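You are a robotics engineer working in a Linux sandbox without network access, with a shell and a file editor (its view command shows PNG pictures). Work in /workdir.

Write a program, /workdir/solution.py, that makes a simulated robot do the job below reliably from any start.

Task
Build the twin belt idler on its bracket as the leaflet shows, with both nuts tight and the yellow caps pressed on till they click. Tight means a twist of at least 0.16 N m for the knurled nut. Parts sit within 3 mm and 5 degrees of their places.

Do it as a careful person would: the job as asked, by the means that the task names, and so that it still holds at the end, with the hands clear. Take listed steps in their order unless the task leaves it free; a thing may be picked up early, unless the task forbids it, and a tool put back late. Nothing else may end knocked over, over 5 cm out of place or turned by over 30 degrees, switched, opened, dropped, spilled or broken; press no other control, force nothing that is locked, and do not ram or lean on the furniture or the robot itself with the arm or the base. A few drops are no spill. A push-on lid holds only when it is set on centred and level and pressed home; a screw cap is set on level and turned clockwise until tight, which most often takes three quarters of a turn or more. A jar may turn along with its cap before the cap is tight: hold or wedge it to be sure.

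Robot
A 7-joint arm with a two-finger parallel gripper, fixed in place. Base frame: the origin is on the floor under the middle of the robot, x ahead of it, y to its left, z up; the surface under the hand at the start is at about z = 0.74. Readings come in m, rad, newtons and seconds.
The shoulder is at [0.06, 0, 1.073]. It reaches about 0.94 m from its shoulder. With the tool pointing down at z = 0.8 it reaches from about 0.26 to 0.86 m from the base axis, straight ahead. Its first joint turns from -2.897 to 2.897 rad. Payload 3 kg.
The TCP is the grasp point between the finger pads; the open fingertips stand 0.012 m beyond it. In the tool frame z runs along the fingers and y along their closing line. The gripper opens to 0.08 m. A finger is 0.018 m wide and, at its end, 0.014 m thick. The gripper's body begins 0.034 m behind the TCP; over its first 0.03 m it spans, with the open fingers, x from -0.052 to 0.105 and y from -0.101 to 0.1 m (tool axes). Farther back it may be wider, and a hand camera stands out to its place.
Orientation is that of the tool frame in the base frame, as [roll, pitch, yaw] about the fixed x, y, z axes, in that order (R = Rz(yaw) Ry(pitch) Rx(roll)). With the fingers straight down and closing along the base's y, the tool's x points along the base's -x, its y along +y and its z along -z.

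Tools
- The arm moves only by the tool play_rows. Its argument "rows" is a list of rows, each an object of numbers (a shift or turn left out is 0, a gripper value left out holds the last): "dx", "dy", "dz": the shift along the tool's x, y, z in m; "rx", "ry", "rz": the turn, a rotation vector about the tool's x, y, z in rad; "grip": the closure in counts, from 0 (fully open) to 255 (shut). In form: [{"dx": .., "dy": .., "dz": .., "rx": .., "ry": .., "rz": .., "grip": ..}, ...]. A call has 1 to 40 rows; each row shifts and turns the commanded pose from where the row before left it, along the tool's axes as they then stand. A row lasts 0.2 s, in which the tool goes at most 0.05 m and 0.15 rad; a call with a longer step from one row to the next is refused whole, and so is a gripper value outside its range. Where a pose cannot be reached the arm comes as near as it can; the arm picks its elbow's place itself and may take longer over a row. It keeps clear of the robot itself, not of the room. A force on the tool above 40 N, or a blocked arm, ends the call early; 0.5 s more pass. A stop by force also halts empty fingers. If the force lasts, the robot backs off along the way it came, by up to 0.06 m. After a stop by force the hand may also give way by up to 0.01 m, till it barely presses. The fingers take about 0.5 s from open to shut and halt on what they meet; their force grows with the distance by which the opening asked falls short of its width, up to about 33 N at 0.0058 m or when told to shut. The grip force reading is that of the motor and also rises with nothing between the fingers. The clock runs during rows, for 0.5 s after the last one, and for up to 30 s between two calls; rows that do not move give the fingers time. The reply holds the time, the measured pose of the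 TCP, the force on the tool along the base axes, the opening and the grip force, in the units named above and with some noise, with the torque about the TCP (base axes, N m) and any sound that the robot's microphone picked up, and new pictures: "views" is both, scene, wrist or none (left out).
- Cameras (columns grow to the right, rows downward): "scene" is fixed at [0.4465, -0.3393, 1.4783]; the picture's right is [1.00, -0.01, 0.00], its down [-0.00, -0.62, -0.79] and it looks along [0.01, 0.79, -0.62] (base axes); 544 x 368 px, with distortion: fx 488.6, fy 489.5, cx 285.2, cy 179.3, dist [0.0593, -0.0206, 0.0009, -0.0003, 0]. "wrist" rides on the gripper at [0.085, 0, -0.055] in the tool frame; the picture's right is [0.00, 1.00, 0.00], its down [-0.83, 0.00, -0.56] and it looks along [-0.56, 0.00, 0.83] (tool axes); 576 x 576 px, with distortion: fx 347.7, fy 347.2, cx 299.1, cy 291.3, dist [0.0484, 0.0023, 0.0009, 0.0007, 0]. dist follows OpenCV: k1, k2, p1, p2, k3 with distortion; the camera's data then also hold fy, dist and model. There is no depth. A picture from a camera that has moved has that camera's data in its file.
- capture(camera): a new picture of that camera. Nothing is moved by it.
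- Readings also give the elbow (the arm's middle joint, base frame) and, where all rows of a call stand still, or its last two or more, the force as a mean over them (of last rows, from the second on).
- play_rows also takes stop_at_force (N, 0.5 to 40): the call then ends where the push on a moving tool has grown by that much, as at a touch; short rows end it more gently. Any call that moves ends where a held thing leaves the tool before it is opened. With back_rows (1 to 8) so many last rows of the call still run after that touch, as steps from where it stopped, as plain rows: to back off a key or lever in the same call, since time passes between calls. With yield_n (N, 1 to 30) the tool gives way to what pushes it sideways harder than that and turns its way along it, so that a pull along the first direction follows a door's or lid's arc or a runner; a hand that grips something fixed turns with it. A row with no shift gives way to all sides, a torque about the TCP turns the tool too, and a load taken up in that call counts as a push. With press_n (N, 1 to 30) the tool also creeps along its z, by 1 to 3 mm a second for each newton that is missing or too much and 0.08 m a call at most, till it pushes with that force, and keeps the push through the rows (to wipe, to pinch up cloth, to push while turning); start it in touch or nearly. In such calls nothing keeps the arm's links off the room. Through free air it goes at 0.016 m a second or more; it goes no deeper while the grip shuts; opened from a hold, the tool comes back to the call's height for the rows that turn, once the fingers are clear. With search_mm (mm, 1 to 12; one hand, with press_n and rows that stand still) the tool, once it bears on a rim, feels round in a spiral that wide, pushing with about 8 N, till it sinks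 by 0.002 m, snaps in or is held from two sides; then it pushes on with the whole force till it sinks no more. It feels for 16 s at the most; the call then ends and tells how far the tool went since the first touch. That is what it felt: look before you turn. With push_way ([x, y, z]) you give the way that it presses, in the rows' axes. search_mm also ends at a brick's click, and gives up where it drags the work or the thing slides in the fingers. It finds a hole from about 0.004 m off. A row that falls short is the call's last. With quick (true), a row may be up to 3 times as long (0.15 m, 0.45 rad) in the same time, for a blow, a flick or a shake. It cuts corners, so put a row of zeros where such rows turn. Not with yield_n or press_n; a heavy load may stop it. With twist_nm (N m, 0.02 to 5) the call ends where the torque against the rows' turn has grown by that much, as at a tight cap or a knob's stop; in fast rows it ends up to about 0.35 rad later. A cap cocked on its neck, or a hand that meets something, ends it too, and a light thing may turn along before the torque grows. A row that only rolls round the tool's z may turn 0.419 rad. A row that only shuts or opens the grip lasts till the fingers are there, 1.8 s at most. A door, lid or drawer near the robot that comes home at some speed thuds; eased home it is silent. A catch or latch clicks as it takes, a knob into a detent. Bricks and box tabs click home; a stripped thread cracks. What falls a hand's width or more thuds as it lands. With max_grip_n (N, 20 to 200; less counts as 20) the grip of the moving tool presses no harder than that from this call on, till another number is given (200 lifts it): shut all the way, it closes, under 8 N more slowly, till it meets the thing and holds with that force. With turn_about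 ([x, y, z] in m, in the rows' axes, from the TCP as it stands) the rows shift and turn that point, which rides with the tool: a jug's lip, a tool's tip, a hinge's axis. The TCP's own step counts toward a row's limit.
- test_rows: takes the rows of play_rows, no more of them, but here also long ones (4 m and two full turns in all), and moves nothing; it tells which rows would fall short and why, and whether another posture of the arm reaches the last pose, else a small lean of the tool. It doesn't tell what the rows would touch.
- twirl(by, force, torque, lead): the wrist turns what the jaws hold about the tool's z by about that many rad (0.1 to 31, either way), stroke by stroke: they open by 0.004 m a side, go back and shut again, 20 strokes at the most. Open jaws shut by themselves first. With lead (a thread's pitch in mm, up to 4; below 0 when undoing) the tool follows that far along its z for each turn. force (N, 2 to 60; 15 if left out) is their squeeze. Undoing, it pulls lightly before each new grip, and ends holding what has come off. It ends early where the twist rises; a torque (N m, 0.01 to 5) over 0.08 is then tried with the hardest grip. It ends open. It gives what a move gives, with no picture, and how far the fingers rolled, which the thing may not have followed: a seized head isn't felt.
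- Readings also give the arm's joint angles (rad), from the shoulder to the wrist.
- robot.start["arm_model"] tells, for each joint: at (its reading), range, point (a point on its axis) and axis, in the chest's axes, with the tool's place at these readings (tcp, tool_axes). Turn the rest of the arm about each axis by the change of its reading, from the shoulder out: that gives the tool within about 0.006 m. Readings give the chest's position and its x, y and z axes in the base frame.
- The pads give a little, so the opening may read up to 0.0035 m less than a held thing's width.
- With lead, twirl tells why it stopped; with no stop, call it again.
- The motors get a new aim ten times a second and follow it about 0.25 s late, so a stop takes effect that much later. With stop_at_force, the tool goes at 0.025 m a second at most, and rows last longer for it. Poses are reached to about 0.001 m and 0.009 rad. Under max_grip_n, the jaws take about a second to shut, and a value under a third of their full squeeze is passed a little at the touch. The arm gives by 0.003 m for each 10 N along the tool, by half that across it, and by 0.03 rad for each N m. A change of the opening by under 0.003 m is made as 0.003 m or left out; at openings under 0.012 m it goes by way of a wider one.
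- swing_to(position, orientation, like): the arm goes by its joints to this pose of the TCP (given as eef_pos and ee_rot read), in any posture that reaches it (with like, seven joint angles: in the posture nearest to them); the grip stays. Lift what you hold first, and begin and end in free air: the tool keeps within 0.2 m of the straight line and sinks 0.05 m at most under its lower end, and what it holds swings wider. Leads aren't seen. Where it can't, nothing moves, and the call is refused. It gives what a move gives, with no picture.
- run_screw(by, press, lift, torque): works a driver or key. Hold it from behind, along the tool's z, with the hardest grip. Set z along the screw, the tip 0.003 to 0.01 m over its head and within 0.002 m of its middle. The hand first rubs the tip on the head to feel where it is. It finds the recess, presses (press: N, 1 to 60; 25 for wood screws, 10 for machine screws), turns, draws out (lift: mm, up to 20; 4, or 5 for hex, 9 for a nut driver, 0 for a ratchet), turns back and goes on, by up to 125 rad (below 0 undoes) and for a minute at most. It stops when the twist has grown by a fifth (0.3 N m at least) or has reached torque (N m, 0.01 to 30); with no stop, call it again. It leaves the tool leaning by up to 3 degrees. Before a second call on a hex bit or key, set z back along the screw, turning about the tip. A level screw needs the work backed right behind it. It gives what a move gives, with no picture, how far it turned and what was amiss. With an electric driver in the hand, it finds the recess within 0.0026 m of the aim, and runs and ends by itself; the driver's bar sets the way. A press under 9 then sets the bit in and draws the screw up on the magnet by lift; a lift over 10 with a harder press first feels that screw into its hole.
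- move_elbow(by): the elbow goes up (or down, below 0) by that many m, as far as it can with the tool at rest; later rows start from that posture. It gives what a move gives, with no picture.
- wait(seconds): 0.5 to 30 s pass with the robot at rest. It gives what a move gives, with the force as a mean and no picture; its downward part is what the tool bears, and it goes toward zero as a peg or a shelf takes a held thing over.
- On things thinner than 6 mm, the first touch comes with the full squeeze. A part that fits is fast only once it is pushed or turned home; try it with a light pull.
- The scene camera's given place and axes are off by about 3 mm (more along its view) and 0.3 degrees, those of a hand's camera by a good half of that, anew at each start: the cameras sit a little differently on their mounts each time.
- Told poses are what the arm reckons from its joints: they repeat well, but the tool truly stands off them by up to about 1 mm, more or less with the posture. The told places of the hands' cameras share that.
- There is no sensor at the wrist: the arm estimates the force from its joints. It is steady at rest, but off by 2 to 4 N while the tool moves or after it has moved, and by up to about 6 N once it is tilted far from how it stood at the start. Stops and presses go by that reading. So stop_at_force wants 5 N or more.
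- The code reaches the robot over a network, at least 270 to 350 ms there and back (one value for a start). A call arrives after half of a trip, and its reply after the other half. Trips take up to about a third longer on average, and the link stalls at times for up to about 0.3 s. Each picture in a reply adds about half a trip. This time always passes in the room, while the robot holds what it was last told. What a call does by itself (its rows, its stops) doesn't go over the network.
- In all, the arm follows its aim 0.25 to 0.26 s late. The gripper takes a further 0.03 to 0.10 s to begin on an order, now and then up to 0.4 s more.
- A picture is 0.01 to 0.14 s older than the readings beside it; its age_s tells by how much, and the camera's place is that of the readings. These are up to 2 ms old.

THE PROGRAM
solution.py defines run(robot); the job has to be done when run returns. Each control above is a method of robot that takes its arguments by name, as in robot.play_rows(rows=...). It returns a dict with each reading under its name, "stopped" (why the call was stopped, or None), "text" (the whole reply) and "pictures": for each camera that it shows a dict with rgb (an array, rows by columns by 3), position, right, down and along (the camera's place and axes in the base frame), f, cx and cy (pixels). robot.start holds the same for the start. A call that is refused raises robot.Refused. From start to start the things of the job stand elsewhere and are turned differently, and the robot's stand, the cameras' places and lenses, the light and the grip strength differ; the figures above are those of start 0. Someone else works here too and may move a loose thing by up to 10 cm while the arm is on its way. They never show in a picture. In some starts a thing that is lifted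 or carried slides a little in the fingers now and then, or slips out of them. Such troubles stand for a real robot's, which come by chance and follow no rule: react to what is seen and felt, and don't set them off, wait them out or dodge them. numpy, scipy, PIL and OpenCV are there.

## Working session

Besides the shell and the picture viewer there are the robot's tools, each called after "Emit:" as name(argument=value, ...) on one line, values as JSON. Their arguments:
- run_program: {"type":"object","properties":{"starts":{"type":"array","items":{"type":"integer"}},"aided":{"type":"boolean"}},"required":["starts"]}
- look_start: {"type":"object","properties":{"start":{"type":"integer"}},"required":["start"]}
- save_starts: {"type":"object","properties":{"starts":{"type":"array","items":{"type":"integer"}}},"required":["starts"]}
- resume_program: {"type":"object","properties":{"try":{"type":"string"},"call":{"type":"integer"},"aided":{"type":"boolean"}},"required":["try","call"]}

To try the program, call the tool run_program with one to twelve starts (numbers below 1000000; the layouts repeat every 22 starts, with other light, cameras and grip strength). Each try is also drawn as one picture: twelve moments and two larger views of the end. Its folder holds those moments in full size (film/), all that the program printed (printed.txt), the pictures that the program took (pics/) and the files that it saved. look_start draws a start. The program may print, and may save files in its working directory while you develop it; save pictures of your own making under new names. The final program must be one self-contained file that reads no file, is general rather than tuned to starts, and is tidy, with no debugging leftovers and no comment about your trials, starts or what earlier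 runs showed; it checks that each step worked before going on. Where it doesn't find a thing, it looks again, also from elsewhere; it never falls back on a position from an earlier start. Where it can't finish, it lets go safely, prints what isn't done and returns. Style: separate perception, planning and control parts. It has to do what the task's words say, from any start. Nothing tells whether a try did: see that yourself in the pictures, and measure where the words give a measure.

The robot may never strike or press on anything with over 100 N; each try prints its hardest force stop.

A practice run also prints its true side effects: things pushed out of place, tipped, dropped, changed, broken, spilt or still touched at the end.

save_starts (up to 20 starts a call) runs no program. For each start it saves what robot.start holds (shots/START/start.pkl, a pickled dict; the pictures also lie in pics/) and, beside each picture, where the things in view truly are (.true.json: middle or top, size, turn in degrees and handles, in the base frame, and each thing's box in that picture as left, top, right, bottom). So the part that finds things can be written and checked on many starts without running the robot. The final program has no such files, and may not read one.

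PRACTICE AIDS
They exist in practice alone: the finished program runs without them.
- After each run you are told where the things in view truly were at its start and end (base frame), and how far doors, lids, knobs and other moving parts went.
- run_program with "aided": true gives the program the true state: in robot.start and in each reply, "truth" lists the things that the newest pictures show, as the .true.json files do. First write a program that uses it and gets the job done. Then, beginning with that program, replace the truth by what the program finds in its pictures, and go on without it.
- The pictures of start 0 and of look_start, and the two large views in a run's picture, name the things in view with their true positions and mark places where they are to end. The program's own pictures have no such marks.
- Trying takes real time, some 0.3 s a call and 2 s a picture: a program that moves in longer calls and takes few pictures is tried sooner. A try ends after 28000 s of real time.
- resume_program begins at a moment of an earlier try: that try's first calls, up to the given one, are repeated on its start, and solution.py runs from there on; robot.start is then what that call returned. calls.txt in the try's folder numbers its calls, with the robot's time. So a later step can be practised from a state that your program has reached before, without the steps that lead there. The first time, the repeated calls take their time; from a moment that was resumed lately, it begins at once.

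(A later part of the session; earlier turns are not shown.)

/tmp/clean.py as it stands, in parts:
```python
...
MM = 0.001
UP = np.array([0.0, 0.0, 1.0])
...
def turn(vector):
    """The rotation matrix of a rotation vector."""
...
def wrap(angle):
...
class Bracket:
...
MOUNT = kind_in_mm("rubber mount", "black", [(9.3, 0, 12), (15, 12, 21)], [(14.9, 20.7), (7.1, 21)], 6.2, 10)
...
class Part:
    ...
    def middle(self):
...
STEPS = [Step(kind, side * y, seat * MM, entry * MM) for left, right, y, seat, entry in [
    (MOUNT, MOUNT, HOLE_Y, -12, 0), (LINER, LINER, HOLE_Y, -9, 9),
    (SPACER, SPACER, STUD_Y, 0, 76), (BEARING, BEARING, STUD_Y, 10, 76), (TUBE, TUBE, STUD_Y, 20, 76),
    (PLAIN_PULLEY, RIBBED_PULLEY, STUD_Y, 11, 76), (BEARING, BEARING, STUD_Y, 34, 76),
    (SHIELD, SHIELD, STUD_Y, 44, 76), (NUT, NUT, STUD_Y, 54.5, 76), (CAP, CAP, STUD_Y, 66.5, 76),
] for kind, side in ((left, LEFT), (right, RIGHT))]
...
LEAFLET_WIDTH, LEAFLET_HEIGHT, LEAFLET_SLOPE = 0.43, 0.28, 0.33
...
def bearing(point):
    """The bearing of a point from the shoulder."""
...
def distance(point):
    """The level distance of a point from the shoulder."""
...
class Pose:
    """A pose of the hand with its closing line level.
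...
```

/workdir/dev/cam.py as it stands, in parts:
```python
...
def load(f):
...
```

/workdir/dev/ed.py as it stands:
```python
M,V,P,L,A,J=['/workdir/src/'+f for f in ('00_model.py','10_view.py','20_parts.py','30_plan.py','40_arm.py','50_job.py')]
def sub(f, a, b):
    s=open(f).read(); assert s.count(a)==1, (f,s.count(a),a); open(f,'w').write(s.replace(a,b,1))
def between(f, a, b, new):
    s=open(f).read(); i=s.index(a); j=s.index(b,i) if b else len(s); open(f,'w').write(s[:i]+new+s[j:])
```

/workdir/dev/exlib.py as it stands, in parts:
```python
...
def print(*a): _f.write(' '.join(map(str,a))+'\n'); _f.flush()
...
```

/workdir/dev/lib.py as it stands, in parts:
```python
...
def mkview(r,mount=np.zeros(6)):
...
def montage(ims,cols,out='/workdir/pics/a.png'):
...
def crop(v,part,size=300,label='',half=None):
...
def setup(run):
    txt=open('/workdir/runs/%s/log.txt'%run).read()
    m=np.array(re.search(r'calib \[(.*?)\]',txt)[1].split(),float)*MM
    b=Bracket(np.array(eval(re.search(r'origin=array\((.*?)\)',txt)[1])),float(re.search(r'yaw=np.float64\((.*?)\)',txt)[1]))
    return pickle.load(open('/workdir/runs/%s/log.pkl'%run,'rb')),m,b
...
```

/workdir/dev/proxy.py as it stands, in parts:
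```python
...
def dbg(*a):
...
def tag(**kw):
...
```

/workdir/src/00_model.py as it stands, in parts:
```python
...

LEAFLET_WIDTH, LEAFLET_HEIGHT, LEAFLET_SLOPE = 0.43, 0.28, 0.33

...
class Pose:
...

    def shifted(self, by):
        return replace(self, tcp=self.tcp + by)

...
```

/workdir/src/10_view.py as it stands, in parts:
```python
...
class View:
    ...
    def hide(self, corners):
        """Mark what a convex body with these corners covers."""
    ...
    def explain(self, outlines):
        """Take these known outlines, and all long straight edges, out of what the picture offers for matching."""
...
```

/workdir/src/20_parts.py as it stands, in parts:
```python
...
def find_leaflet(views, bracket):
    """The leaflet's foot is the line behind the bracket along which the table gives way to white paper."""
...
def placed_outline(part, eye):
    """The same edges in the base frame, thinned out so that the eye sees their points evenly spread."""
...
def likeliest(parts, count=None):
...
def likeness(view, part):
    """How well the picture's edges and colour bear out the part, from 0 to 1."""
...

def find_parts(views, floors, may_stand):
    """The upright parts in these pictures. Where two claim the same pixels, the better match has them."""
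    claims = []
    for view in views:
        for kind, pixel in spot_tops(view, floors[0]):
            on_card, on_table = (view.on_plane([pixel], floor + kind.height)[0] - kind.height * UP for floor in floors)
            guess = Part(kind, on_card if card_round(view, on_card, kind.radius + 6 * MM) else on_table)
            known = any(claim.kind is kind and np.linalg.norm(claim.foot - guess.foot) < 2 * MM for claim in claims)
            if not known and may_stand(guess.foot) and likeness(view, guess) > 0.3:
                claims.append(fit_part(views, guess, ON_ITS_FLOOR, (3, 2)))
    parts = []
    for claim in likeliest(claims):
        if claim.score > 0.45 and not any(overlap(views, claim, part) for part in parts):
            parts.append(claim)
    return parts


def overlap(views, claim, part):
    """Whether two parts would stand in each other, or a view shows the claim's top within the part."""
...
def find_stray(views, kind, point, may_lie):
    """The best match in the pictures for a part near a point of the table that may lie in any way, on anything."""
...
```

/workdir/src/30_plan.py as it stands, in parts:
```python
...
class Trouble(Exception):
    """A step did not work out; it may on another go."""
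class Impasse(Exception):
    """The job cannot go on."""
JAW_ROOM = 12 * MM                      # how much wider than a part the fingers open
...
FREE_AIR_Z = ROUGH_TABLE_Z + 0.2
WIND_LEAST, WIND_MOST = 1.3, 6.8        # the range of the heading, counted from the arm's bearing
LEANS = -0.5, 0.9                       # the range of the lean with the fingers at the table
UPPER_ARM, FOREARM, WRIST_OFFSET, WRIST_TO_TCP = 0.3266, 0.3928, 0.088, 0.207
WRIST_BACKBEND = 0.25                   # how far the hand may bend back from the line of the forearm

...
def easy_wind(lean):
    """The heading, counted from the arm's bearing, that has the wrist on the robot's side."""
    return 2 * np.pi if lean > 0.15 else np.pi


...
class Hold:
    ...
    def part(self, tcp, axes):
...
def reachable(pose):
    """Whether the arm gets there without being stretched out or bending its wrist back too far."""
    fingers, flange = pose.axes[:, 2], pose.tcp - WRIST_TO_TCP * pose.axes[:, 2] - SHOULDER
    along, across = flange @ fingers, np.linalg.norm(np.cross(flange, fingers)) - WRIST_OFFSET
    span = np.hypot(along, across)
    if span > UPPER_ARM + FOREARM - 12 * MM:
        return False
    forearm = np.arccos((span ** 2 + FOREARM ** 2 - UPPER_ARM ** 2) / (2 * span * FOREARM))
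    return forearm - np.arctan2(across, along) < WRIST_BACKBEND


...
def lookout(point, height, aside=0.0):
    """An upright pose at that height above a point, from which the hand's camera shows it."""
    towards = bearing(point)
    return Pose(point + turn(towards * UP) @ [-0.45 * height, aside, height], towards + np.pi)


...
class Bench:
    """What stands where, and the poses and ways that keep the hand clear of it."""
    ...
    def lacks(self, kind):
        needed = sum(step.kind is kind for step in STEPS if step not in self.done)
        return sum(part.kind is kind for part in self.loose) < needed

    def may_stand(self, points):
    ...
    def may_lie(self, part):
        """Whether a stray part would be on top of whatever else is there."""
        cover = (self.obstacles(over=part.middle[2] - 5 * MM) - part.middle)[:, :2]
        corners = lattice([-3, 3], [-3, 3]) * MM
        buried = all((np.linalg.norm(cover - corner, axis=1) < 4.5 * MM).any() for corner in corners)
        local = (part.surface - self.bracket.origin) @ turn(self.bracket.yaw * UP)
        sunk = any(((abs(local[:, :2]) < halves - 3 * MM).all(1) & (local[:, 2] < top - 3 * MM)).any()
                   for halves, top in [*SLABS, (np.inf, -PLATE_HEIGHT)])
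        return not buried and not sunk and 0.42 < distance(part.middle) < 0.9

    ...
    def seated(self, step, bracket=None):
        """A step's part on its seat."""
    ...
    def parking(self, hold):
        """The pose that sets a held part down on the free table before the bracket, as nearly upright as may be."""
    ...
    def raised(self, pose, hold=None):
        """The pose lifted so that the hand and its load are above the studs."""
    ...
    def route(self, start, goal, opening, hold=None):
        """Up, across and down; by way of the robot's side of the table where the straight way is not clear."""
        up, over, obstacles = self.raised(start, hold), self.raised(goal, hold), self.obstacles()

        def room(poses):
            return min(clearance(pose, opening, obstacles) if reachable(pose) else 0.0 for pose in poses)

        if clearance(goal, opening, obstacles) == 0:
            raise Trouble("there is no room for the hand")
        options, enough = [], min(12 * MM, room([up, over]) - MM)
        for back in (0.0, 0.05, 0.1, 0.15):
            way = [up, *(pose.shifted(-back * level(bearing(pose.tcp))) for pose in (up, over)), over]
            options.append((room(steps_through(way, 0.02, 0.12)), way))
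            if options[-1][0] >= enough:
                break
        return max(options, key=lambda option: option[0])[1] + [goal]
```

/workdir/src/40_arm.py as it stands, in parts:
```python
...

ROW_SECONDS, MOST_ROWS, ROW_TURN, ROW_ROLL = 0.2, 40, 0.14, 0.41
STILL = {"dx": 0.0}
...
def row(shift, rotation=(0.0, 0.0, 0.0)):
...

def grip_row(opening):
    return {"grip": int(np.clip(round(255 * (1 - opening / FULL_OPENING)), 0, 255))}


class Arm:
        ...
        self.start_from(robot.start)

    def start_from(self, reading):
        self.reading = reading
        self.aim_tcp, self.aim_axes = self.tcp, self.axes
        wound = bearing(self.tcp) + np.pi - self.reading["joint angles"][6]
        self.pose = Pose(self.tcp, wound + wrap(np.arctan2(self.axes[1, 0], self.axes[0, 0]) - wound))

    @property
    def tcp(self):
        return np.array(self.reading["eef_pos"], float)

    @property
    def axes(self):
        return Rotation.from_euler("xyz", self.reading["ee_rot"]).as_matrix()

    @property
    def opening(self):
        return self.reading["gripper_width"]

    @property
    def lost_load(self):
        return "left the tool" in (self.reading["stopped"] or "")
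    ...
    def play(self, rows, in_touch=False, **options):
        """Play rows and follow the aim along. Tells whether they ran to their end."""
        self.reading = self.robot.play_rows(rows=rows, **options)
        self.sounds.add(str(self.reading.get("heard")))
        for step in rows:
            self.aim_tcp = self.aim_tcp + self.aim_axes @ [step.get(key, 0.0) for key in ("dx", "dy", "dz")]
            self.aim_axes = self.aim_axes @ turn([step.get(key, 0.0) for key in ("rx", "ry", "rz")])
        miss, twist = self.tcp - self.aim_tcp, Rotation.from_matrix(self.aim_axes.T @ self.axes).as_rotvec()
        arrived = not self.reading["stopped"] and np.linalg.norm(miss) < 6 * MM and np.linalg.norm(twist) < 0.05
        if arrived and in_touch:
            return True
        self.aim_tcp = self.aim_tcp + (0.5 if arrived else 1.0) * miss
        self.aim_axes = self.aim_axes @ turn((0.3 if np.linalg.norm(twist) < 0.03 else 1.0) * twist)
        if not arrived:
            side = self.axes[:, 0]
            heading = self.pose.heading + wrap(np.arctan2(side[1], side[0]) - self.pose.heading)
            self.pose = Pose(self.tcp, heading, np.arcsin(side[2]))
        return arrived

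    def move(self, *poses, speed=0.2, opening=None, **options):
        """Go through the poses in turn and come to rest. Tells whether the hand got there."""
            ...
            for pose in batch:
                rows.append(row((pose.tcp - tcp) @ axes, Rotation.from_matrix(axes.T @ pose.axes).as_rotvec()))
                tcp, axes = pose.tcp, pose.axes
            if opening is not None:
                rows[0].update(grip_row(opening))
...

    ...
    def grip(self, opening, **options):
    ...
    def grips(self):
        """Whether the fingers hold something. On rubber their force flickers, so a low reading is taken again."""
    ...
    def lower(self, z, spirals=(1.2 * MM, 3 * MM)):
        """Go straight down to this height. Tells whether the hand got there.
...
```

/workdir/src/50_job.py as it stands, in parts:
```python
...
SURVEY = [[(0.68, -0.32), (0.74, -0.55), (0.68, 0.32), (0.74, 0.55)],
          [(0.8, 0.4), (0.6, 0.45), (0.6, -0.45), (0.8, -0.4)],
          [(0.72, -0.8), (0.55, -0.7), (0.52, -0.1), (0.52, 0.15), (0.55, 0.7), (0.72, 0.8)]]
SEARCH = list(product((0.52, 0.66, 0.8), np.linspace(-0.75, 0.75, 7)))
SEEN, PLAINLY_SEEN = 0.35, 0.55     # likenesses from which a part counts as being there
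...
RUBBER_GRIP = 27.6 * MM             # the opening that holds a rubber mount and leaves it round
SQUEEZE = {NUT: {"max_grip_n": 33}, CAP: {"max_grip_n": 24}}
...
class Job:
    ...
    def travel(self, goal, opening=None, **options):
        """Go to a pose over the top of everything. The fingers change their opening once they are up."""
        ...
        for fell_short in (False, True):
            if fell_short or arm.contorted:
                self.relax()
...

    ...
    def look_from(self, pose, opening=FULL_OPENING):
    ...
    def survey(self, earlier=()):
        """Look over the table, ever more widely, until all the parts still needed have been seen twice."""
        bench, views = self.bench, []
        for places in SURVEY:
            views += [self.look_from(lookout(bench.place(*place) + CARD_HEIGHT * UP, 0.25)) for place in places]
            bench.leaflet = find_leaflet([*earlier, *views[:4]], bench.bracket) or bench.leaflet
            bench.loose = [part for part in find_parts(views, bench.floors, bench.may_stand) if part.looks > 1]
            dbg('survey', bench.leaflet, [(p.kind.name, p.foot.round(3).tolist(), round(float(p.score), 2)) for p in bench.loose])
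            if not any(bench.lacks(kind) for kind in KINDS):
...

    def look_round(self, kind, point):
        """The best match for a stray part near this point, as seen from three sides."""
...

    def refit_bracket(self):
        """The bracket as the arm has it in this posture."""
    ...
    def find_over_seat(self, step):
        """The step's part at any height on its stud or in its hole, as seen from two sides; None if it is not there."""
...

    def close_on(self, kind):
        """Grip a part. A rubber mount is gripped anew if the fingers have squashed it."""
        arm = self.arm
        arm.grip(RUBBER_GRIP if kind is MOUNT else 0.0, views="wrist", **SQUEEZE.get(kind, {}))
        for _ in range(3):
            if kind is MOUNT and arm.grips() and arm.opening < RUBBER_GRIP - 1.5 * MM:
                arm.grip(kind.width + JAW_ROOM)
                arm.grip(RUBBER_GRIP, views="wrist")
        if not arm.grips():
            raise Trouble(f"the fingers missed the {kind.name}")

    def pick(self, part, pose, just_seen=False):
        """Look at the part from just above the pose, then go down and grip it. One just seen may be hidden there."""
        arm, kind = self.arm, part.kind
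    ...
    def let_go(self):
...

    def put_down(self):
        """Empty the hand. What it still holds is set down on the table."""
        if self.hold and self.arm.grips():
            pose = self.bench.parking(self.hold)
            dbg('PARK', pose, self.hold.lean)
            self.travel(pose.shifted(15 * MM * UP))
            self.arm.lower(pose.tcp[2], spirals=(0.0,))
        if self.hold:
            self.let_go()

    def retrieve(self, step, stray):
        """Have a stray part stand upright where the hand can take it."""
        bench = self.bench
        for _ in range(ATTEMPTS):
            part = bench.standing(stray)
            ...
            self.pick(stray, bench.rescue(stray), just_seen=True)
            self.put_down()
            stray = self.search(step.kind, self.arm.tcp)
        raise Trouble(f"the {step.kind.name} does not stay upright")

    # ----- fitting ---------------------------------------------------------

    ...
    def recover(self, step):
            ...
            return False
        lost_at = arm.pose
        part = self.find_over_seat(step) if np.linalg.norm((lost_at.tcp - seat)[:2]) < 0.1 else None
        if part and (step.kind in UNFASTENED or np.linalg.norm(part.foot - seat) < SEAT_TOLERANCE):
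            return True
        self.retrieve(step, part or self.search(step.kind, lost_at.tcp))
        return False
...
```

```bash
cd /workdir/dev; python3 - <<'E'
from ed import *
sub(P,'''def find_parts(views, floors, may_stand):
    """The upright parts in these pictures. Where two claim the same pixels, the better match has them."""''','''def find_parts(views, floors, may_stand, least_score):
    """The kits' upright parts in these pictures. Where two claim the same pixels, the better match has them."""''')
sub(P,"likeness(view, guess) > 0.3:","likeness(view, guess) > 0.7 * least_score:")
sub(P,'''        if claim.score > 0.45 and not any(overlap(views, claim, part) for part in parts):
''','''        wanted = number_of(claim.kind, parts) < number_of(claim.kind, STEPS)
        if wanted and claim.score > least_score and not any(overlap(views, claim, part) for part in parts):
''')
sub(M,'''LEAFLET_WIDTH, LEAFLET_HEIGHT''','''
def number_of(kind, things):
    """How many of these parts or steps are of the kind."""
    return sum(thing.kind is kind for thing in things)


LEAFLET_WIDTH, LEAFLET_HEIGHT''')
sub(L,'''        needed = sum(step.kind is kind for step in STEPS if step not in self.done)
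        return sum(part.kind is kind for part in self.loose) < needed
''','''        return number_of(kind, self.loose + self.done) < number_of(kind, STEPS)
''')
sub(J,'''        """Look over the table, ever more widely, until all the parts still needed have been seen twice."""
        bench, views = self.bench, []
        for places in SURVEY:
''','''        """Look over the table, ever more widely and at last for faint matches too, until each part is seen twice."""
        bench, views = self.bench, []
        for places, least_score in zip(SURVEY, (0.45, 0.45, 0.27)):
''')
sub(J,'''            bench.loose = [part for part in find_parts(views, bench.floors, bench.may_stand) if part.looks > 1]
''','''            parts = find_parts(views, bench.floors, bench.may_stand, least_score)
            bench.loose = [part for part in parts if part.looks > 1]
''')
E
cd ..; cat > dev/t_find2.py <<'E'
import sys; sys.path.insert(0,'dev')
from lib import *
D=pickle.load(open('dev/survey.pkl','rb')); S={}
for s,d in D.items():
    b=Bracket(*d['b']); V=[mkview(r,d['m']) for r in d['R']]; f=mkview(d['first'],d['m'])
    be=Bench(b,find_leaflet([f,*V[:4]],b))
    for n,least in ((4,.45),(8,.45),(14,.27)) if s==221 else ((4,.45),):
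        t=time.time(); P=find_parts(V[:n],be.floors,be.may_stand,least); ref=d['ref'] or d['parts']
        bad=[(p.kind.name,round(p.score,2),p.looks) for p in P if not any(k==p.kind.name and np.linalg.norm(p.foot-f)<.003 for k,f,_ in ref)]
        for p in P: S.setdefault(p.kind.name,[]).append(p.score)
        lf=be.leaflet
        if bad or len(P)<20 or s==221 or not lf: print(s,n,len(P),bad,'%.1fs'%(time.time()-t),lf and ((lf.foot-b.origin)@turn(b.yaw*UP)*1e3)[:2].round())
for k,a in S.items(): print('%14s'%k,len(a),np.percentile(a,[0,5,50,100]))
E
python3 dev/t_find2.py | sed 's/np.float64//g'
```

```text
221 4 18 [] 5.7s [ 112. -143.]
221 8 18 [] 12.1s [ 112. -143.]
221 14 20 [] 28.5s [ 112. -143.]
219 4 20 [('liner', (0.67), 1)] 5.4s [102.  97.]
213 4 20 [('liner', (0.66), 1)] 6.0s [117.  52.]
205 4 20 [('spacer', (0.82), 2), ('bearing', (0.8), 2), ('rubber mount', (0.78), 2), ('bearing', (0.78), 2), ('rubber mount', (0.78), 2), ('bearing', (0.77), 2), ('ribbed pulley', (0.76), 2), ('bearing', (0.74), 2), ('liner', (0.72), 2), ('plain pulley', (0.62), 2), ('liner', (0.62), 2)] 5.6s [ 124. -106.]
203 4 20 [('nut', (0.83), 1)] 6.4s [ 122. -122.]
201 4 20 [('liner', (0.67), 1)] 6.2s [180.   4.]
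8 4 20 [('ribbed pulley', (0.79), 2), ('shield', (0.69), 2), ('plain pulley', (0.63), 2)] 6.3s [183. -72.]
3 4 20 [('liner', (0.7), 1)] 5.8s [180.   3.]
5 4 20 [('nut', (0.82), 1)] 5.6s [ 122. -122.]
109 4 20 [('liner', (0.67), 1)] 5.9s [106.  96.]
103 4 20 [('liner', (0.68), 1)] 5.6s [121.  56.]
101 4 20 [('cap', (0.64), 2), ('cap', (0.59), 2)] 6.1s [165.  92.]
        spacer 90 [0.8  0.81 0.86 0.9 ]
           cap 90 [0.58 0.68 0.83 0.89]
           nut 90 [0.76 0.77 0.83 0.9 ]
       bearing 180 [0.7  0.76 0.8  0.86]
  rubber mount 90 [0.73 0.76 0.83 0.88]
 ribbed pulley 45 [0.72 0.74 0.77 0.84]
         liner 90 [0.59 0.62 0.71 0.82]
        shield 86 [0.35 0.63 0.69 0.78]
          tube 90 [0.53 0.56 0.62 0.73]
  plain pulley 45 [0.56 0.59 0.62 0.68]
```

```bash
cd /workdir; grep -v '^  #' runs/030_start214/log.txt | cut -c1-170 | sed -n 3,32p; python3 dev/tags.py 030_start214 hold,seat,over 'rubber mount' 5 240 | tail -3
```

```text
TAKE left rubber mount [0.2255 0.8354 0.7497]
hover [ 1.6536 -1.3354  0.148 ] 0.85
lower 0.6 []
hold rubber mount d [0.3667 0.7707 0.36  ] score 0.55 px 3.2
hold rubber mount d [-3.6099 -0.0748  1.6008] score 0.74 px 3.5
SLID
refit [ 0.1486 -1.0261  0.2638] -0.0008 0.98
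lower 7.6 []
lower 6.4 [0.003]
lower 4.3 []
lower 4.1 [0.003]
lower -2.0 []
INSERT left rubber mount 0 wind 5.68 release -12.0 reached -14.0 [-0.836   0.7116 -2.0231]
SEAT left rubber mount [-0.1672  0.1822  0.9334] 0.27
refit [0.1874 0.2562 0.3373] -0.0026 0.82
refit [0.0378 0.3441 0.2719] -0.0023 0.81
OVER left rubber mount [-0.1243  0.4569  0.4801] 0.34
TROUBLE the rubber mount is not on its seat
refit [0.0153 0.3416 0.2259] -0.0026 0.81
refit [0.1781 0.342  0.1541] -0.0018 0.82
OVER left rubber mount [-0.1498  0.2919 -2.8027] 0.33
ROUND rubber mount [0.359  0.5973 0.7416] (array([0.2647, 0.5664, 0.757 ]), 'tilt 0.95 score 0.25')
ROUND rubber mount [0.319  0.6071 0.7416] (array([0.4213, 0.6309, 0.7746]), 'tilt 1.16 score 0.64')
ROUND rubber mount [0.4213 0.6309 0.7416] (array([0.415 , 0.6215, 0.7804]), 'tilt 2.53 score 0.53')
ROUND rubber mount [0.4611 0.5241 0.7416] (array([0.4163, 0.627 , 0.7742]), 'tilt 1.01 score 0.58')
ROUND rubber mount [0.4163 0.627  0.7416] (array([0.415 , 0.6216, 0.7802]), 'tilt 2.51 score 0.54')
ROUND rubber mount [0.3739 0.7358 0.7416] (array([0.399 , 0.6494, 0.7607]), 'tilt 1.27 score 0.27')
ROUND rubber mount [0.264  0.4783 0.7416] (array([0.3903, 0.5947, 0.7681]), 'tilt 2.30 score 0.27')
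ROUND rubber mount [0.376  0.4129 0.7416] (array([0.5176, 0.4395, 0.7706]), 'tilt 2.35 score 0.34')
ROUND rubber mount [0.5462 0.6353 0.7416] (array([0.387 , 0.6354, 0.7714]), 'tilt 1.95 score 0.23')
```

View /workdir/pics/a.png

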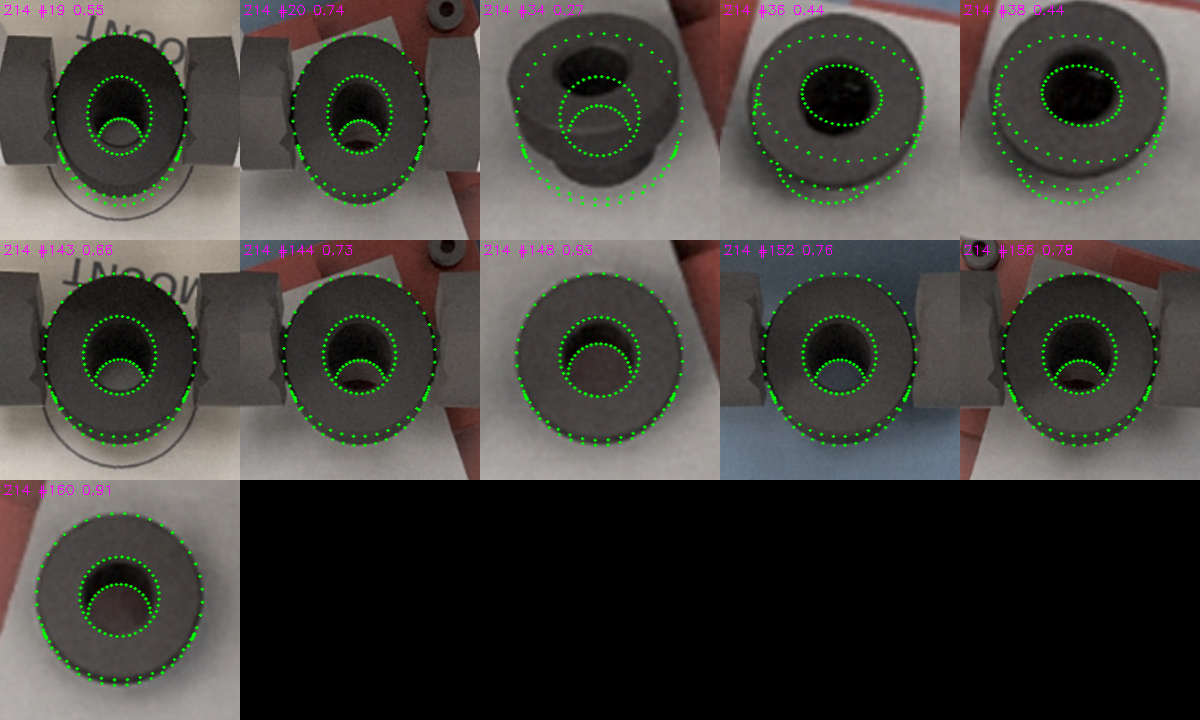

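```bash
cd /workdir; grep '^  #' runs/030_start214/log.txt | sed -n 10,34p | cut -c1-210; cat dev/mg.py; python3 dev/mg.py '030_*' | cut -c1-200
```

```text
  #10 t45/69 30 {'views': 'wrist'} [0.225, 0.8339, 0.8247] F [4.1, 0.7, -2.1] T 0.22 q7 -2.646 w 0.0421 0.0 
  #11 t47/70 4  [0.2272, 0.8316, 0.8046] F [2.8, 1.4, -1.6] T 0.14 q7 -2.642 w 0.0421 0.0 
  #12 t50/71 9 {'stop_at_force': 8} [0.2267, 0.8325, 0.7754] F [1.8, 1.0, -2.0] T 0.2 q7 -2.649 w 0.0421 0.1 
  #13 t51/73 2 {'views': 'wrist'} [0.2267, 0.8325, 0.7756] F [3.0, 0.3, -2.0] T 0.38 q7 -2.642 w 0.025 16.5 ['stopped in row 2: the held thing left the tool; the commanded pose is now the measured one']
  #14 t53/74 2  [0.2265, 0.8325, 0.7755] F [2.9, 0.3, -1.8] T 0.38 q7 -2.642 w 0.0421 0.0 
  #15 t55/76 2 {'views': 'wrist'} [0.2265, 0.8324, 0.7754] F [2.9, 0.2, -1.9] T 0.39 q7 -2.642 w 0.025 16.5 ['stopped in row 2: the held thing left the tool; the commanded pose is now the measured one']
  #16 t57/77 2  [0.2265, 0.8324, 0.7754] F [2.8, 0.3, -1.8] T 0.38 q7 -2.642 w 0.0421 0.0 
  #17 t58/79 2 {'views': 'wrist'} [0.2263, 0.8325, 0.7753] F [2.8, 0.3, -2.0] T 0.33 q7 -2.642 w 0.0252 17.3 ['stopped in row 2: the held thing left the tool; the commanded pose is now the measured one']
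  #18 t60/80 2  [0.2263, 0.8325, 0.7753] F [3.0, 0.4, -2.0] T 0.35 q7 -2.642 w 0.0421 0.2 
  #19 t62/82 2 {'views': 'wrist'} [0.2262, 0.8325, 0.7752] F [2.9, 0.3, -2.3] T 0.36 q7 -2.642 w 0.025 17.0 ['stopped in row 2: the held thing left the tool; the commanded pose is now the measured one']
  #20 t66/86 16 {'views': 'wrist'} [0.4202, 0.6255, 0.801] F [1.5, 1.3, -2.1] T 0.13 q7 -1.459 w 0.025 16.4 
  #21 t68/87 3  [0.4226, 0.6255, 0.7976] F [1.5, 1.8, -1.8] T 0.08 q7 -1.492 w 0.025 16.9 
  #22 t70/89 6 {'stop_at_force': 8} [0.4231, 0.6256, 0.7884] F [2.7, 1.4, -2.1] T 0.09 q7 -1.477 w 0.0252 16.2 ['stopped in row 5: the force on the tool changed by as much as was asked; the commanded pose now l
  #23 t76/94 28  [0.4224, 0.626, 0.7882] F [0.9, -0.5, 2.0] T 0.02 q7 -1.475 w 0.0252 16.3 
  #24 t78/96 4 {'stop_at_force': 8} [0.4223, 0.6259, 0.7872] F [2.1, 2.5, -1.9] T -0.05 q7 -1.463 w 0.025 16.6 ['stopped in row 4: the force on the tool changed by as much as was asked; the commanded pose now l
  #25 t87/104 40 {'views': 'none'} [0.4197, 0.6265, 0.7856] F [2.7, -1.2, -1.3] T 0.09 q7 -1.454 w 0.025 16.4 
  #26 t89/107 6  [0.4227, 0.6257, 0.7857] F [1.5, -0.5, 0.5] T 0.13 q7 -1.457 w 0.025 16.6 
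  #27 t90/108 3 {'stop_at_force': 8} [0.4224, 0.6255, 0.7851] F [1.4, 0.1, -1.3] T 0.2 q7 -1.457 w 0.025 16.4 ['stopped in row 3: the force on the tool changed by as much as was asked; the commanded pose now li
  #28 t97/115 28  [0.4222, 0.6259, 0.7848] F [-0.3, -0.7, 1.6] T 0.18 q7 -1.457 w 0.025 16.3 
  #29 t98/116 3 {'stop_at_force': 8} [0.4221, 0.6262, 0.7849] F [0.3, -3.3, 5.3] T 0.15 q7 -1.454 w 0.025 16.1 
  #30 t107/126 40 {'views': 'none'} [0.4207, 0.6263, 0.7782] F [3.4, 0.6, 1.5] T 0.0 q7 -1.436 w 0.025 16.4 
  #31 t109/128 6  [0.4216, 0.6258, 0.7783] F [-0.6, -2.5, 1.8] T -0.04 q7 -1.443 w 0.025 16.0 
  #32 t111/130 3 {'stop_at_force': 8} [0.422, 0.6261, 0.7788] F [2.4, 0.6, -1.5] T -0.07 q7 -1.445 w 0.025 16.1 
  #33 t112/131 2  [0.422, 0.6261, 0.7788] F [2.6, 1.0, -1.7] T -0.08 q7 -1.445 w 0.0421 0.1 
  #34 t114/133 7 {'views': 'wrist'} [0.4212, 0.6257, 0.8718] F [2.5, 1.4, -2.5] T -0.09 q7 -1.62 w 0.0421 0.1 
import glob,re,sys
for f in sorted(glob.glob('runs/%s/log.txt'%sys.argv[1])):
    T=open(f).read().split('\n'); out=[]
    for i,l in enumerate(T):
        if l.startswith('hold rubber') and T[i-2].startswith('lower'):
            w=lambda l:re.search(r' w (-?[\d.]+) (-?[\d.]+)',l).groups()
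            nxt=[x for x in T[i+1:i+5] if x.startswith('hold rubber')]
            out.append('%.1f>%.1f %sN%s px%s/%s'%(float(w(T[i-3])[0])*1e3,float(w(T[i-1])[0])*1e3,w(T[i-1])[1],' LEFT' if 'left the' in T[i-1] else '',l.split('px')[1],nxt[0].split('px ')[1] if nxt else '-'))
    print(f[5:17],' | '.join(out))
030_start204 42.0>26.2 3.0N LEFT px 3.2/1.0 | 42.3>28.2 2.3N px 0.5/0.8
030_start212 41.6>28.3 1.8N px 1.5/1.3
030_start213 42.2>28.3 2.5N px 1.6/1.2
030_start214 41.6>28.3 2.7N px 2.0/0.3 | 41.6>28.6 2.3N px 1.6/-
030_start215 42.1>27.6 4.3N LEFT px 1.3/1.2 | 41.4>28.3 2.7N px 1.6/1.2
030_start216 42.0>27.6 4.2N LEFT px 1.0/0.6 | 41.6>28.1 2.1N LEFT px 1.0/0.8
030_start217 42.0>27.3 5.4N LEFT px 2.0/1.3 | 42.3>27.4 5.0N LEFT px 0.4/1.1
030_start218 42.0>27.3 5.3N LEFT px 1.3/1.3 | 42.3>28.0 2.8N px 1.7/0.9
030_start219 42.0>27.5 4.1N LEFT px 0.6/0.9 | 41.5>28.4 3.2N px 0.5/1.3
030_start220 42.1>26.1 8.8N LEFT px 3.9/0.9
030_start221 41.9>28.2 3.4N LEFT px 0.9/0.9
030_start222 42.0>27.7 3.8N LEFT px 1.0/1.5 | 41.6>28.6 3.0N px 0.3/0.6
```

```bash
cd /workdir; cat > dev/rounds.py <<'E'
import glob,re,sys,numpy as np
for f in sorted(sum((glob.glob('runs/%s/log.txt'%g) for g in sys.argv[1:]),[])):
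    seq=[]
    def flush():
        if not seq: return
        best=max(seq,key=lambda s:s[2])
        print(f[5:17],seq[0][0],len(seq),'first@%.0f'%(1e3*np.linalg.norm((seq[0][4]-best[1])[:2])),'true:',' '.join('%.2f(%.1f)@%.0f'%(s[2],s[3],1e3*np.linalg.norm((s[4]-s[1])[:2])) for s in seq if np.linalg.norm(s[1]-best[1])<.02)[:110],'false max %.2f'%max([0]+[s[2] for s in seq if np.linalg.norm(s[1]-best[1])>=.02])); seq.clear()
    for l in open(f):
        m=re.match(r'ROUND (.*?) \[(.*?)\] \(array\((.*?)\), .tilt (\S+) score ([\d.]+)',l)
        if m: seq.append((m[1],np.array(eval(m[3])),float(m[5]),float(m[4]),np.array(m[2].split(),float)))
        elif l.startswith(('TAKE','RESCUE')): flush()
    flush()
E
python3 dev/rounds.py '02[6-9]*' '030*'; grep -h -B1 '^SLID' runs/026*/log.txt runs/030*/log.txt | grep hold; cat dev/t_stray.py
```

```text
026_start200 rubber mount 1 first@1 true: 0.87(0.0)@1 false max 0.00
026_start200 tube 2 first@52 true: 0.80(0.0)@52 0.76(0.0)@0 false max 0.00
026_start201 bearing 2 first@77 true: 0.80(0.0)@77 0.79(0.0)@0 false max 0.00
026_start202 liner 2 first@56 true: 0.74(0.0)@56 0.71(0.0)@0 false max 0.00
026_start202 spacer 2 first@61 true: 0.87(0.0)@61 0.88(0.0)@0 false max 0.00
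026_start202 plain pulley 1 first@13 true: 0.71(0.0)@13 false max 0.00
026_start202 plain pulley 2 first@81 true: 0.72(0.0)@81 0.68(0.0)@1 false max 0.00
026_start202 cap 2 first@99 true: 0.68(1.6)@99 0.66(1.6)@0 false max 0.00
026_start202 cap 1 first@6 true: 0.87(0.0)@6 false max 0.00
026_start203 spacer 1 first@24 true: 0.69(1.6)@24 false max 0.00
026_start203 spacer 1 first@5 true: 0.92(0.0)@5 false max 0.00
026_start204 rubber mount 1 first@6 true: 0.81(0.0)@6 false max 0.00
026_start207 spacer 1 first@31 true: 0.87(0.0)@31 false max 0.00
026_start208 plain pulley 1 first@16 true: 0.71(0.0)@16 false max 0.00
026_start209 rubber mount 2 first@54 true: 0.81(0.0)@54 0.87(0.0)@0 false max 0.00
026_start211 bearing 2 first@88 true: 0.79(0.0)@88 0.81(0.0)@1 false max 0.00
026_start211 bearing 2 first@55 true: 0.80(0.0)@55 0.78(0.0)@1 false max 0.00
030_start204 liner 2 first@87 true: 0.69(1.3)@87 0.68(1.3)@0 false max 0.00
030_start204 liner 1 first@6 true: 0.85(0.0)@6 false max 0.00
030_start213 nut 1 first@19 true: 0.85(0.0)@19 false max 0.00
030_start213 cap 2 first@51 true: 0.86(0.0)@51 0.87(0.0)@0 false max 0.00
030_start214 rubber mount 25 first@71 true: 0.64(1.2)@105 0.53(2.5)@11 0.58(1.0)@112 0.54(2.5)@6 false max 0.38
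030_start214 rubber mount 1 first@17 true: 0.79(1.2)@17 false max 0.00
030_start214 rubber mount 1 first@8 true: 0.82(0.0)@8 false max 0.00
030_start217 ribbed pulley 1 first@1 true: 0.84(0.0)@1 false max 0.00
030_start219 bearing 2 first@51 true: 0.82(0.0)@51 0.81(0.0)@0 false max 0.00
030_start221 rubber mount 2 first@79 true: 0.83(0.0)@79 0.81(0.0)@0 false max 0.00
030_start221 ribbed pulley 7 first@340 true: 0.66(0.0)@140 0.79(0.0)@1 false max 0.29
030_start221 shield 33 first@257 true: 0.44(0.0)@87 0.49(0.1)@101 0.40(0.0)@122 0.41(0.1)@3 0.38(0.0)@85 0.41(0.0)@85 0.62(0.0)@145 0.50(0.0)@148 0.6 false max 0.58
030_start221 shield 27 first@256 true: 0.53(0.0)@216 0.44(0.1)@1 0.43(0.0)@43 0.59(0.0)@165 0.45(0.1)@1 0.64(0.1)@127 0.39(0.1)@1 0.47(0.0)@125 0.43( false max 0.35
hold rubber mount d [-4.6154  0.1027  2.2376] tilt -0.018 score 0.74 px 4.3
hold bearing d [-0.3721  0.2096  4.0389] tilt 0.012 score 0.84 px 11.3
hold rubber mount d [-3.5275 -0.217   2.3733] tilt -0.027 score 0.74 px 2.6
hold rubber mount d [-4.7955  0.0328  2.4293] tilt -0.028 score 0.81 px 5.1
hold rubber mount d [-2.3177  0.0888  0.6715] tilt -0.008 score 0.73 px 3.5
hold shield d [ 0.0677  0.3249 -0.9142] tilt 0.004 score 0.64 px 2.8
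hold ribbed pulley d [-1.9023 -0.3121  5.7174] tilt 0.017 score 0.77 px 11.3
hold bearing d [-0.6425  0.3295  3.2094] tilt 0.014 score 0.89 px 8.2
hold rubber mount d [-1.0509 -0.0542  1.6891] tilt -0.007 score 0.74 px 2.7
hold cap d [ 0.7844 -0.1854  1.8883] tilt 0.014 score 0.62 px 8.3
hold liner d [-0.3481  0.223   1.6895] score 0.91 px 3.8
hold spacer d [-0.3012  0.2298  1.8868] score 0.78 px 5.1
hold tube d [0.316  0.0823 5.1085] score 0.76 px 13.9
hold plain pulley d [-0.7153  0.0038  1.5519] score 0.78 px 3.0
hold cap d [ 0.2873  0.3373 -1.4022] score 0.52 px 3.4
hold rubber mount d [-3.6099 -0.0748  1.6008] score 0.74 px 3.5
hold spacer d [-0.3333 -0.0315  2.8202] score 0.88 px 6.5
hold ribbed pulley d [0.1563 0.0153 3.9497] score 0.73 px 11.1
from lib import *
from multiprocessing import Pool
cv2.setNumThreads(1)
def one(s):
    run='021_start%d'%s; L,m,b=setup(run); D=[r for r in L if r.get('tags',{}).get('kind')=='drop']; ims=[]; out=''
    W=[mkview(r,m) for r in L[1:14] if 'wrist' in r.get('pictures',{}) and 'tags' not in r][:9]; W=[W[0]]+W[5:9]
    B=Bench(b,find_leaflet(W,b)); c=find_cards(W,b); B.cards=c[B.may_stand(c)]
    B.loose=[Part(BYNAME[n],f) for n,f in pickle.load(open('runs/%s/loose.pkl'%run,'rb'))]
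    H=[r['tags'] for r in L if r.get('tags',{}).get('kind')=='hover']
    for i in range(0,len(D),3):
        k=BYNAME[D[i]['tags']['name']]; h=[t for t in H if t['name']==k.name][-1]
        B.loose=[p for p in B.loose if np.linalg.norm(p.foot-h['foot'])>.006 or p.kind is not k]
        if len(sys.argv)>1 and not re.search(sys.argv[1],"%d %s"%(s,k.name)):
            B.loose+=[Part.around(k,np.array(t['centre']),UP) for t in D[i+1]['truth'] if NAMES.get(t['name']) is k and not any(q.kind is k and np.linalg.norm(q.middle-t['centre'])<.007 for q in B.loose)]; continue
        V=[mkview(r,m) for r in D[i:i+3]]; t0=time.process_time()
        for v in V:
            v.explain([placed_outline(p,v.eye) for p in B.loose])
            v.hide(B.leaflet.surface+.04*UP)
        p=find_stray(V,k,np.r_[D[i]['tags']['at'][:2],b.table_z],B.may_lie); dt=time.process_time()-t0
        T=[t for r in D[i:i+3] for t in r['truth'] if NAMES.get(t['name']) is k and not any(q.kind is k and np.linalg.norm(q.middle-t['centre'])<.007 for q in B.loose)]
        tr='true %s tilt %s'%(T[0]['centre'],T[0]['tilt']) if T else 'no truth'
        if p is None: out+='%d %s none %s\n'%(s,k.name,tr); continue
        err=np.linalg.norm(p.middle-T[0]['centre'])*1e3 if T else -1
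        if len(sys.argv)>1 or p.score<.6 or p.tilt>.08 or err>1.5: out+='%d %-13s %.1fs score %.2f n%d tilt %3.0f err %.1f %s\n'%(s,k.name,dt,p.score,p.looks,np.degrees(p.tilt),err,tr)
        ims+=[crop(v,p,170,'%d %s %.2f'%(s,k.name[-6:],likeness(v,p))) for v in (V if len(sys.argv)>1 else V[1:2])]
        if p.score>.45: B.loose.append(p)
    return out,ims
with Pool(2) as P: R=P.map(one,(1,2,3,5,6,7))
print(''.join(r[0] for r in R)); montage(sum((r[1] for r in R),[]),9)
```

```bash
cd /workdir/dev; python3 - <<'E'
from ed import *
# control
sub(A,"ROW_SECONDS, MOST_ROWS, ROW_TURN, ROW_ROLL = 0.2, 40, 0.14, 0.41","ROW_SECONDS, MOST_ROWS, ROW_SHIFT, ROW_TURN, ROW_ROLL = 0.2, 40, 0.048, 0.14, 0.41")
sub(A,'''def grip_row(opening):''','''def clipped(vector, length):
    return vector * length / max(np.linalg.norm(vector), length)


def grip_row(opening):''')
sub(A,'''        wound = bearing(self.tcp) + np.pi - self.reading["joint angles"][6]
        self.pose = Pose(self.tcp, wound + wrap(np.arctan2(self.axes[1, 0], self.axes[0, 0]) - wound))
''','''        self.pose = self.measured_pose(bearing(self.tcp) + np.pi - self.reading["joint angles"][6])

    def measured_pose(self, rough_heading):
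        side = self.axes[:, 0]
        return Pose(self.tcp, rough_heading + wrap(np.arctan2(side[1], side[0]) - rough_heading), np.arcsin(side[2]))
''')
sub(A,'''            side = self.axes[:, 0]
            heading = self.pose.heading + wrap(np.arctan2(side[1], side[0]) - self.pose.heading)
            self.pose = Pose(self.tcp, heading, np.arcsin(side[2]))
''','''            self.pose = self.measured_pose(self.pose.heading)
''')
sub(A,'''                rows.append(row((pose.tcp - tcp) @ axes, Rotation.from_matrix(axes.T @ pose.axes).as_rotvec()))
                tcp, axes = pose.tcp, pose.axes
''','''                shift = clipped((pose.tcp - tcp) @ axes, ROW_SHIFT)
                rotation = clipped(Rotation.from_matrix(axes.T @ pose.axes).as_rotvec(), ROW_TURN)
                rows.append(row(shift, rotation))
                tcp, axes = tcp + axes @ shift, axes @ turn(rotation)
''')
# planning
sub(M,'''    def shifted(self, by):
''','''    @property
    def wind(self):
        """The heading, counted from the arm's bearing."""
        return self.heading - bearing(self.tcp)

    def shifted(self, by):
''')
sub(L,"WIND_LEAST, WIND_MOST = 1.3, 6.8        # the range of the heading, counted from the arm's bearing","WIND_LEAST, WIND_MOST = 1.3, 6.8        # the range of a pose's wind")
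sub(L,'''"""The heading, counted from the arm's bearing, that has the wrist on the robot's side."""''','''"""The wind that has the wrist on the robot's side."""''')
sub(L,'''WRIST_BACKBEND = 0.25 ''','''SPANS = 0.22, 0.707                     # the range of the wrist's distance from the shoulder
WRIST_BACKBEND = 0.25 ''')
sub(L,'''without being stretched out or bending its wrist back too far."""''','''without being folded up, stretched out, or bent back too far at the wrist."""''')
sub(L,"    if span > UPPER_ARM + FOREARM - 12 * MM:","    if not SPANS[0] < span < SPANS[1]:")
sub(L,'''    towards = bearing(point)
    return Pose(point + turn(towards * UP) @ [-0.45 * height, aside, height], towards + np.pi)
''','''    towards, back = bearing(point), min(0.45 * height, distance(point) - 0.34)
    return Pose(point + turn(towards * UP) @ [-back, aside, height], towards + np.pi)
''')
sub(L,"0.42 < distance(part.middle) < 0.9","0.3 < distance(part.middle) < 0.9")
sub(L,'''        """Up, across and down; by way of the robot's side of the table where the straight way is not clear."""
        up, over, obstacles = self.raised(start, hold), self.raised(goal, hold), self.obstacles()
''','''        """Up, across and down; by way of the robot's side of the table where the straight way is not clear.

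        Wide turns are made upright, since they would twist the arm if the hand leant.
        """
        up, over, obstacles = self.raised(start, hold), self.raised(goal, hold), self.obstacles()
        wide_turn = abs(goal.wind - start.wind) > 1.5
        across = [self.raised(replace(pose, lean=0.0), hold) if wide_turn else pose for pose in (up, over)]
''')
sub(L,"for pose in (up, over)), over]","for pose in across), over]")
# job
sub(J,"SEARCH = list(product((0.52, 0.66, 0.8), np.linspace(-0.75, 0.75, 7)))","SEARCH = [*product([0.38], np.linspace(-0.7, 0.7, 4)), *product((0.52, 0.66, 0.8), np.linspace(-0.75, 0.75, 7))]")
sub(J,"            if fell_short or arm.contorted:","            if fell_short or (arm.contorted and not self.hold):")
between(J,"    def look_round(self","    def refit_bracket",'''    def look_round(self, point):
        """Pictures of a point of the table from three sides, with what is known to be there taken out of them."""
        bench = self.bench
        views = [self.look_from(lookout(point, *where)) for where in ((0.2, -0.06), (0.16, 0.0), (0.2, 0.06))]
        known = bench.loose + [bench.seated(step) for step in bench.done]
        for view in views:
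            view.explain(placed_outline(part, view.eye) for part in known)
            if bench.leaflet:
                view.hide(bench.leaflet.surface + 40 * MM * UP)
        return views

    def look_for(self, kind, point):
        """The best match for a stray part near this point, if any. A distant match gets a closer look."""
        views = []
        for _ in range(2):
            point = np.r_[point[:2], self.bench.bracket.table_z]
            views += self.look_round(point)
            part = find_stray(views, kind, point, self.bench.may_lie)
            dbg('ROUND', kind.name, point, part and (part.middle, 'tilt %.2f score %.2f' % (part.tilt, part.score)))
            tag(kind='stray', name=kind.name, foot=part.foot, axes=part.axes) if part else None
            if not part or part.score < SEEN or np.linalg.norm((part.middle - point)[:2]) < 50 * MM:
                break
            point = part.middle
        return part

    def search(self, kind, point):
        """Find a part again: first round the point, then ever farther off."""
        places = sorted((self.bench.place(*place) for place in SEARCH), key=lambda place: np.linalg.norm(place - point))
        best, enough = Part(kind, point, 0.0), SEEN + (0.1 if kind.colour == "yellow" else 0.15)
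        for place in [point, *places]:
            best = likeliest([best, self.look_for(kind, place) or best])[0]
            if best.score > enough:
                break
        if best.score < SEEN:
            raise Impasse(f"a {kind.name} is nowhere to be seen")
        return best

''')
between(J,"    def close_on(self","    def pick(self",'''    def close_on(self, kind):
        """Grip a part. A rubber mount is gripped anew until it is neither squashed nor loose."""
        arm, asked = self.arm, RUBBER_GRIP if kind is MOUNT else 0.0
        arm.grip(asked, views="wrist", **SQUEEZE.get(kind, {}))
        for _ in range(4):
            if kind is MOUNT and abs(arm.opening - RUBBER_GRIP) > 1.4 * MM:
                asked += 0.65 * (RUBBER_GRIP - arm.opening)
                arm.grip(kind.width + JAW_ROOM)
                arm.grip(asked, views="wrist")
        if not arm.grips():
            raise Trouble(f"the fingers missed the {kind.name}")

''')
between(J,"    def put_down(self","    def retrieve(self",'''    def put_down(self):
        """Empty the hand. What it still holds is set down on the free table, or failing that right below."""
        arm = self.arm
        if self.hold and arm.grips():
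            pose = self.bench.parking(self.hold)
            dbg('PARK', pose, self.hold.lean)
            with suppress(Trouble):
                self.travel(pose.shifted(15 * MM * UP))
            if arm.grips():
                arm.lower(pose.tcp[2], spirals=(0.0,))
        if self.hold:
            self.let_go()

''')
sub(J,'''        lost_at = arm.pose
        part = self.find_over_seat(step) if np.linalg.norm((lost_at.tcp - seat)[:2]) < 0.1 else None
''','''        lost_at, part = arm.tcp, None
        if np.linalg.norm((lost_at - seat)[:2]) < 0.1:
            lost_at, part = (lost_at + seat) / 2, self.find_over_seat(step)
''')
sub(J,"self.search(step.kind, lost_at.tcp))","self.search(step.kind, lost_at))")
sub(J,'''        try:
            self.put_down()
        except Trouble:
            self.let_go()
''','''        self.put_down()
''')
E
cd ..; cat dev/t_stray2.py; grep -n -B1 '^ROUND' runs/030_start214/log.txt | cut -c1-60 | head -9;  grep -n -B1 '^ROUND' runs/030_start204/log.txt | cut -c1-60 | head -9; grep -n 'TAKE\|TROUBLE\|RELAX\|RESC' runs/030_start204/log.txt | cut -c1-100
```

```text
from lib import *
from multiprocessing import Pool
cv2.setNumThreads(1)
def one(a):
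    run,name,sl=a; L,m,b=setup(run); out=''; ims=[]; k=BYNAME[name]
    for i in [i for i,r in enumerate(L) if r.get('tags',{}).get('name')==name and r['tags']['kind']=='stray'][sl]:
        V=[mkview(r,m) for r in L[i-2:i+1]]; tcp=np.array(L[i-1]['eef_pos']); point=np.r_[tcp[:2],b.table_z]+.072*level(bearing(tcp)); B=Bench(b,None)
        for v in V: v.explain([])
        p=find_stray(V,k,point,lambda q:B.may_lie(q) and np.linalg.norm(q.middle-point)<(.05 if run[2]=='4' else .12))
        if p is None: out+='none; '; continue
        out+='%s %s t%.0f s%.2f z%.0f; '%(run[-1],name,np.degrees(p.tilt),p.score,(p.lowest-b.table_z)*1e3); ims.append(crop(V[2],p,150,'%.2f'%p.score))
    return out,ims
with Pool(2) as P: R=P.map(one,(('024_start7','cap',slice(5,10)),('023_start1','cap',slice(0,7)),('023_start5','cap',slice(0,2)),('023_start2','shield',slice(0,3)),('023_start1','bearing',slice(0,4)),('023_start2','nut',slice(0,4))),1)
print('\n'.join(r[0] for r in R)); montage(sum((r[1] for r in R),[]),10)
64-  #41 t132/146 4 {'views': 'wrist'} [0.2645, 0.5435, 0.94
65:ROUND rubber mount [0.359  0.5973 0.7416] (array([0.2647,
--
68-  #44 t168/209 4 {'views': 'wrist'} [0.2286, 0.5477, 0.94
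69:ROUND rubber mount [0.319  0.6071 0.7416] (array([0.4213,
--
72-  #47 t204/297 4 {'views': 'wrist'} [0.3242, 0.583, 0.942
73:ROUND rubber mount [0.4213 0.6309 0.7416] (array([0.415 ,
--
79-  #45 t132/130 4 {'views': 'wrist'} [0.6489, 0.3159, 0.93
80:ROUND liner [0.7549 0.296  0.7401] (array([0.8135, 0.2321
--
83-  #48 t158/172 4 {'views': 'wrist'} [0.7093, 0.263, 0.939
84:ROUND liner [0.8135 0.2321 0.7401] (array([0.8139, 0.2322
--
104-  #62 t223/238 4 {'views': 'wrist'} [0.2592, 0.4335, 0.9
105:ROUND liner [0.357  0.4787 0.7401] (array([0.362 , 0.481
12:TAKE left rubber mount [0.2084 0.8262 0.7479]
30:TAKE right rubber mount [0.2915 0.7916 0.7479]
48:TAKE left liner [0.8105 0.3266 0.7481]
66:TAKE right liner [0.7645 0.2881 0.7481]
75:TROUBLE the liner slipped out of the fingers
85:RESCUE
101:RELAX [0.963, -0.201, 0.051, 2.292, 0.01, 1.052, -0.009]
106:TAKE right liner [0.362  0.4812 0.7401]
117:TROUBLE the liner slipped out of the fingers
```

```bash
cd /workdir; diff <(cat src_bak3/*.py) <(cat src/*.py) | grep -c '^[<>]'; grep -n 'def look_for\|def clipped\|def measured_pose\|wide_turn\|def white_level\|asked +=' src/*.py; cat > dev/t_stray3.py <<'E'
import sys; sys.path.insert(0,'dev')
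from lib import *
L,m,b=setup('030_start214'); B=Bench(b,None); ims=[]
for idx,pt in (((42,43,44),[.319,.607]),((45,46,47),[.4213,.6309]),((42,43,44,45,46,47),[.4213,.6309])):
    V=[mkview(L[i],m) for i in idx]
    for v in V: v.explain([])
    t=time.time(); p=find_stray(V,MOUNT,np.r_[pt,b.table_z],lambda q:B.may_lie(q) and np.linalg.norm(q.middle[:2]-[.42,.63])<.08)
    print(idx,p.middle*1e3,'tilt %.2f score %.2f %.0fs'%(p.tilt,p.score,time.time()-t)); ims+=[crop(v,p,200,'%.2f'%likeness(v,p)) for v in V]
montage(ims,6)
E
python3 dev/t_stray3.py
```

```text
157
src/10_view.py:133:def white_level(rgb):
src/30_plan.py:278:        wide_turn = abs(goal.wind - start.wind) > 1.5
src/30_plan.py:279:        across = [self.raised(replace(pose, lean=0.0), hold) if wide_turn else pose for pose in (up, over)]
src/40_arm.py:19:def clipped(vector, length):
src/40_arm.py:39:    def measured_pose(self, rough_heading):
src/50_job.py:129:    def look_for(self, kind, point):
src/50_job.py:210:                asked += 0.65 * (RUBBER_GRIP - arm.opening)
(42, 43, 44) [423.92 628.5  775.2 ] tilt 1.21 score 0.63 27s
(45, 46, 47) [415.04 621.46 780.34] tilt 2.53 score 0.53 32s
(42, 43, 44, 45, 46, 47) [396.27 584.71 758.29] tilt 0.49 score 0.25 58s
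```

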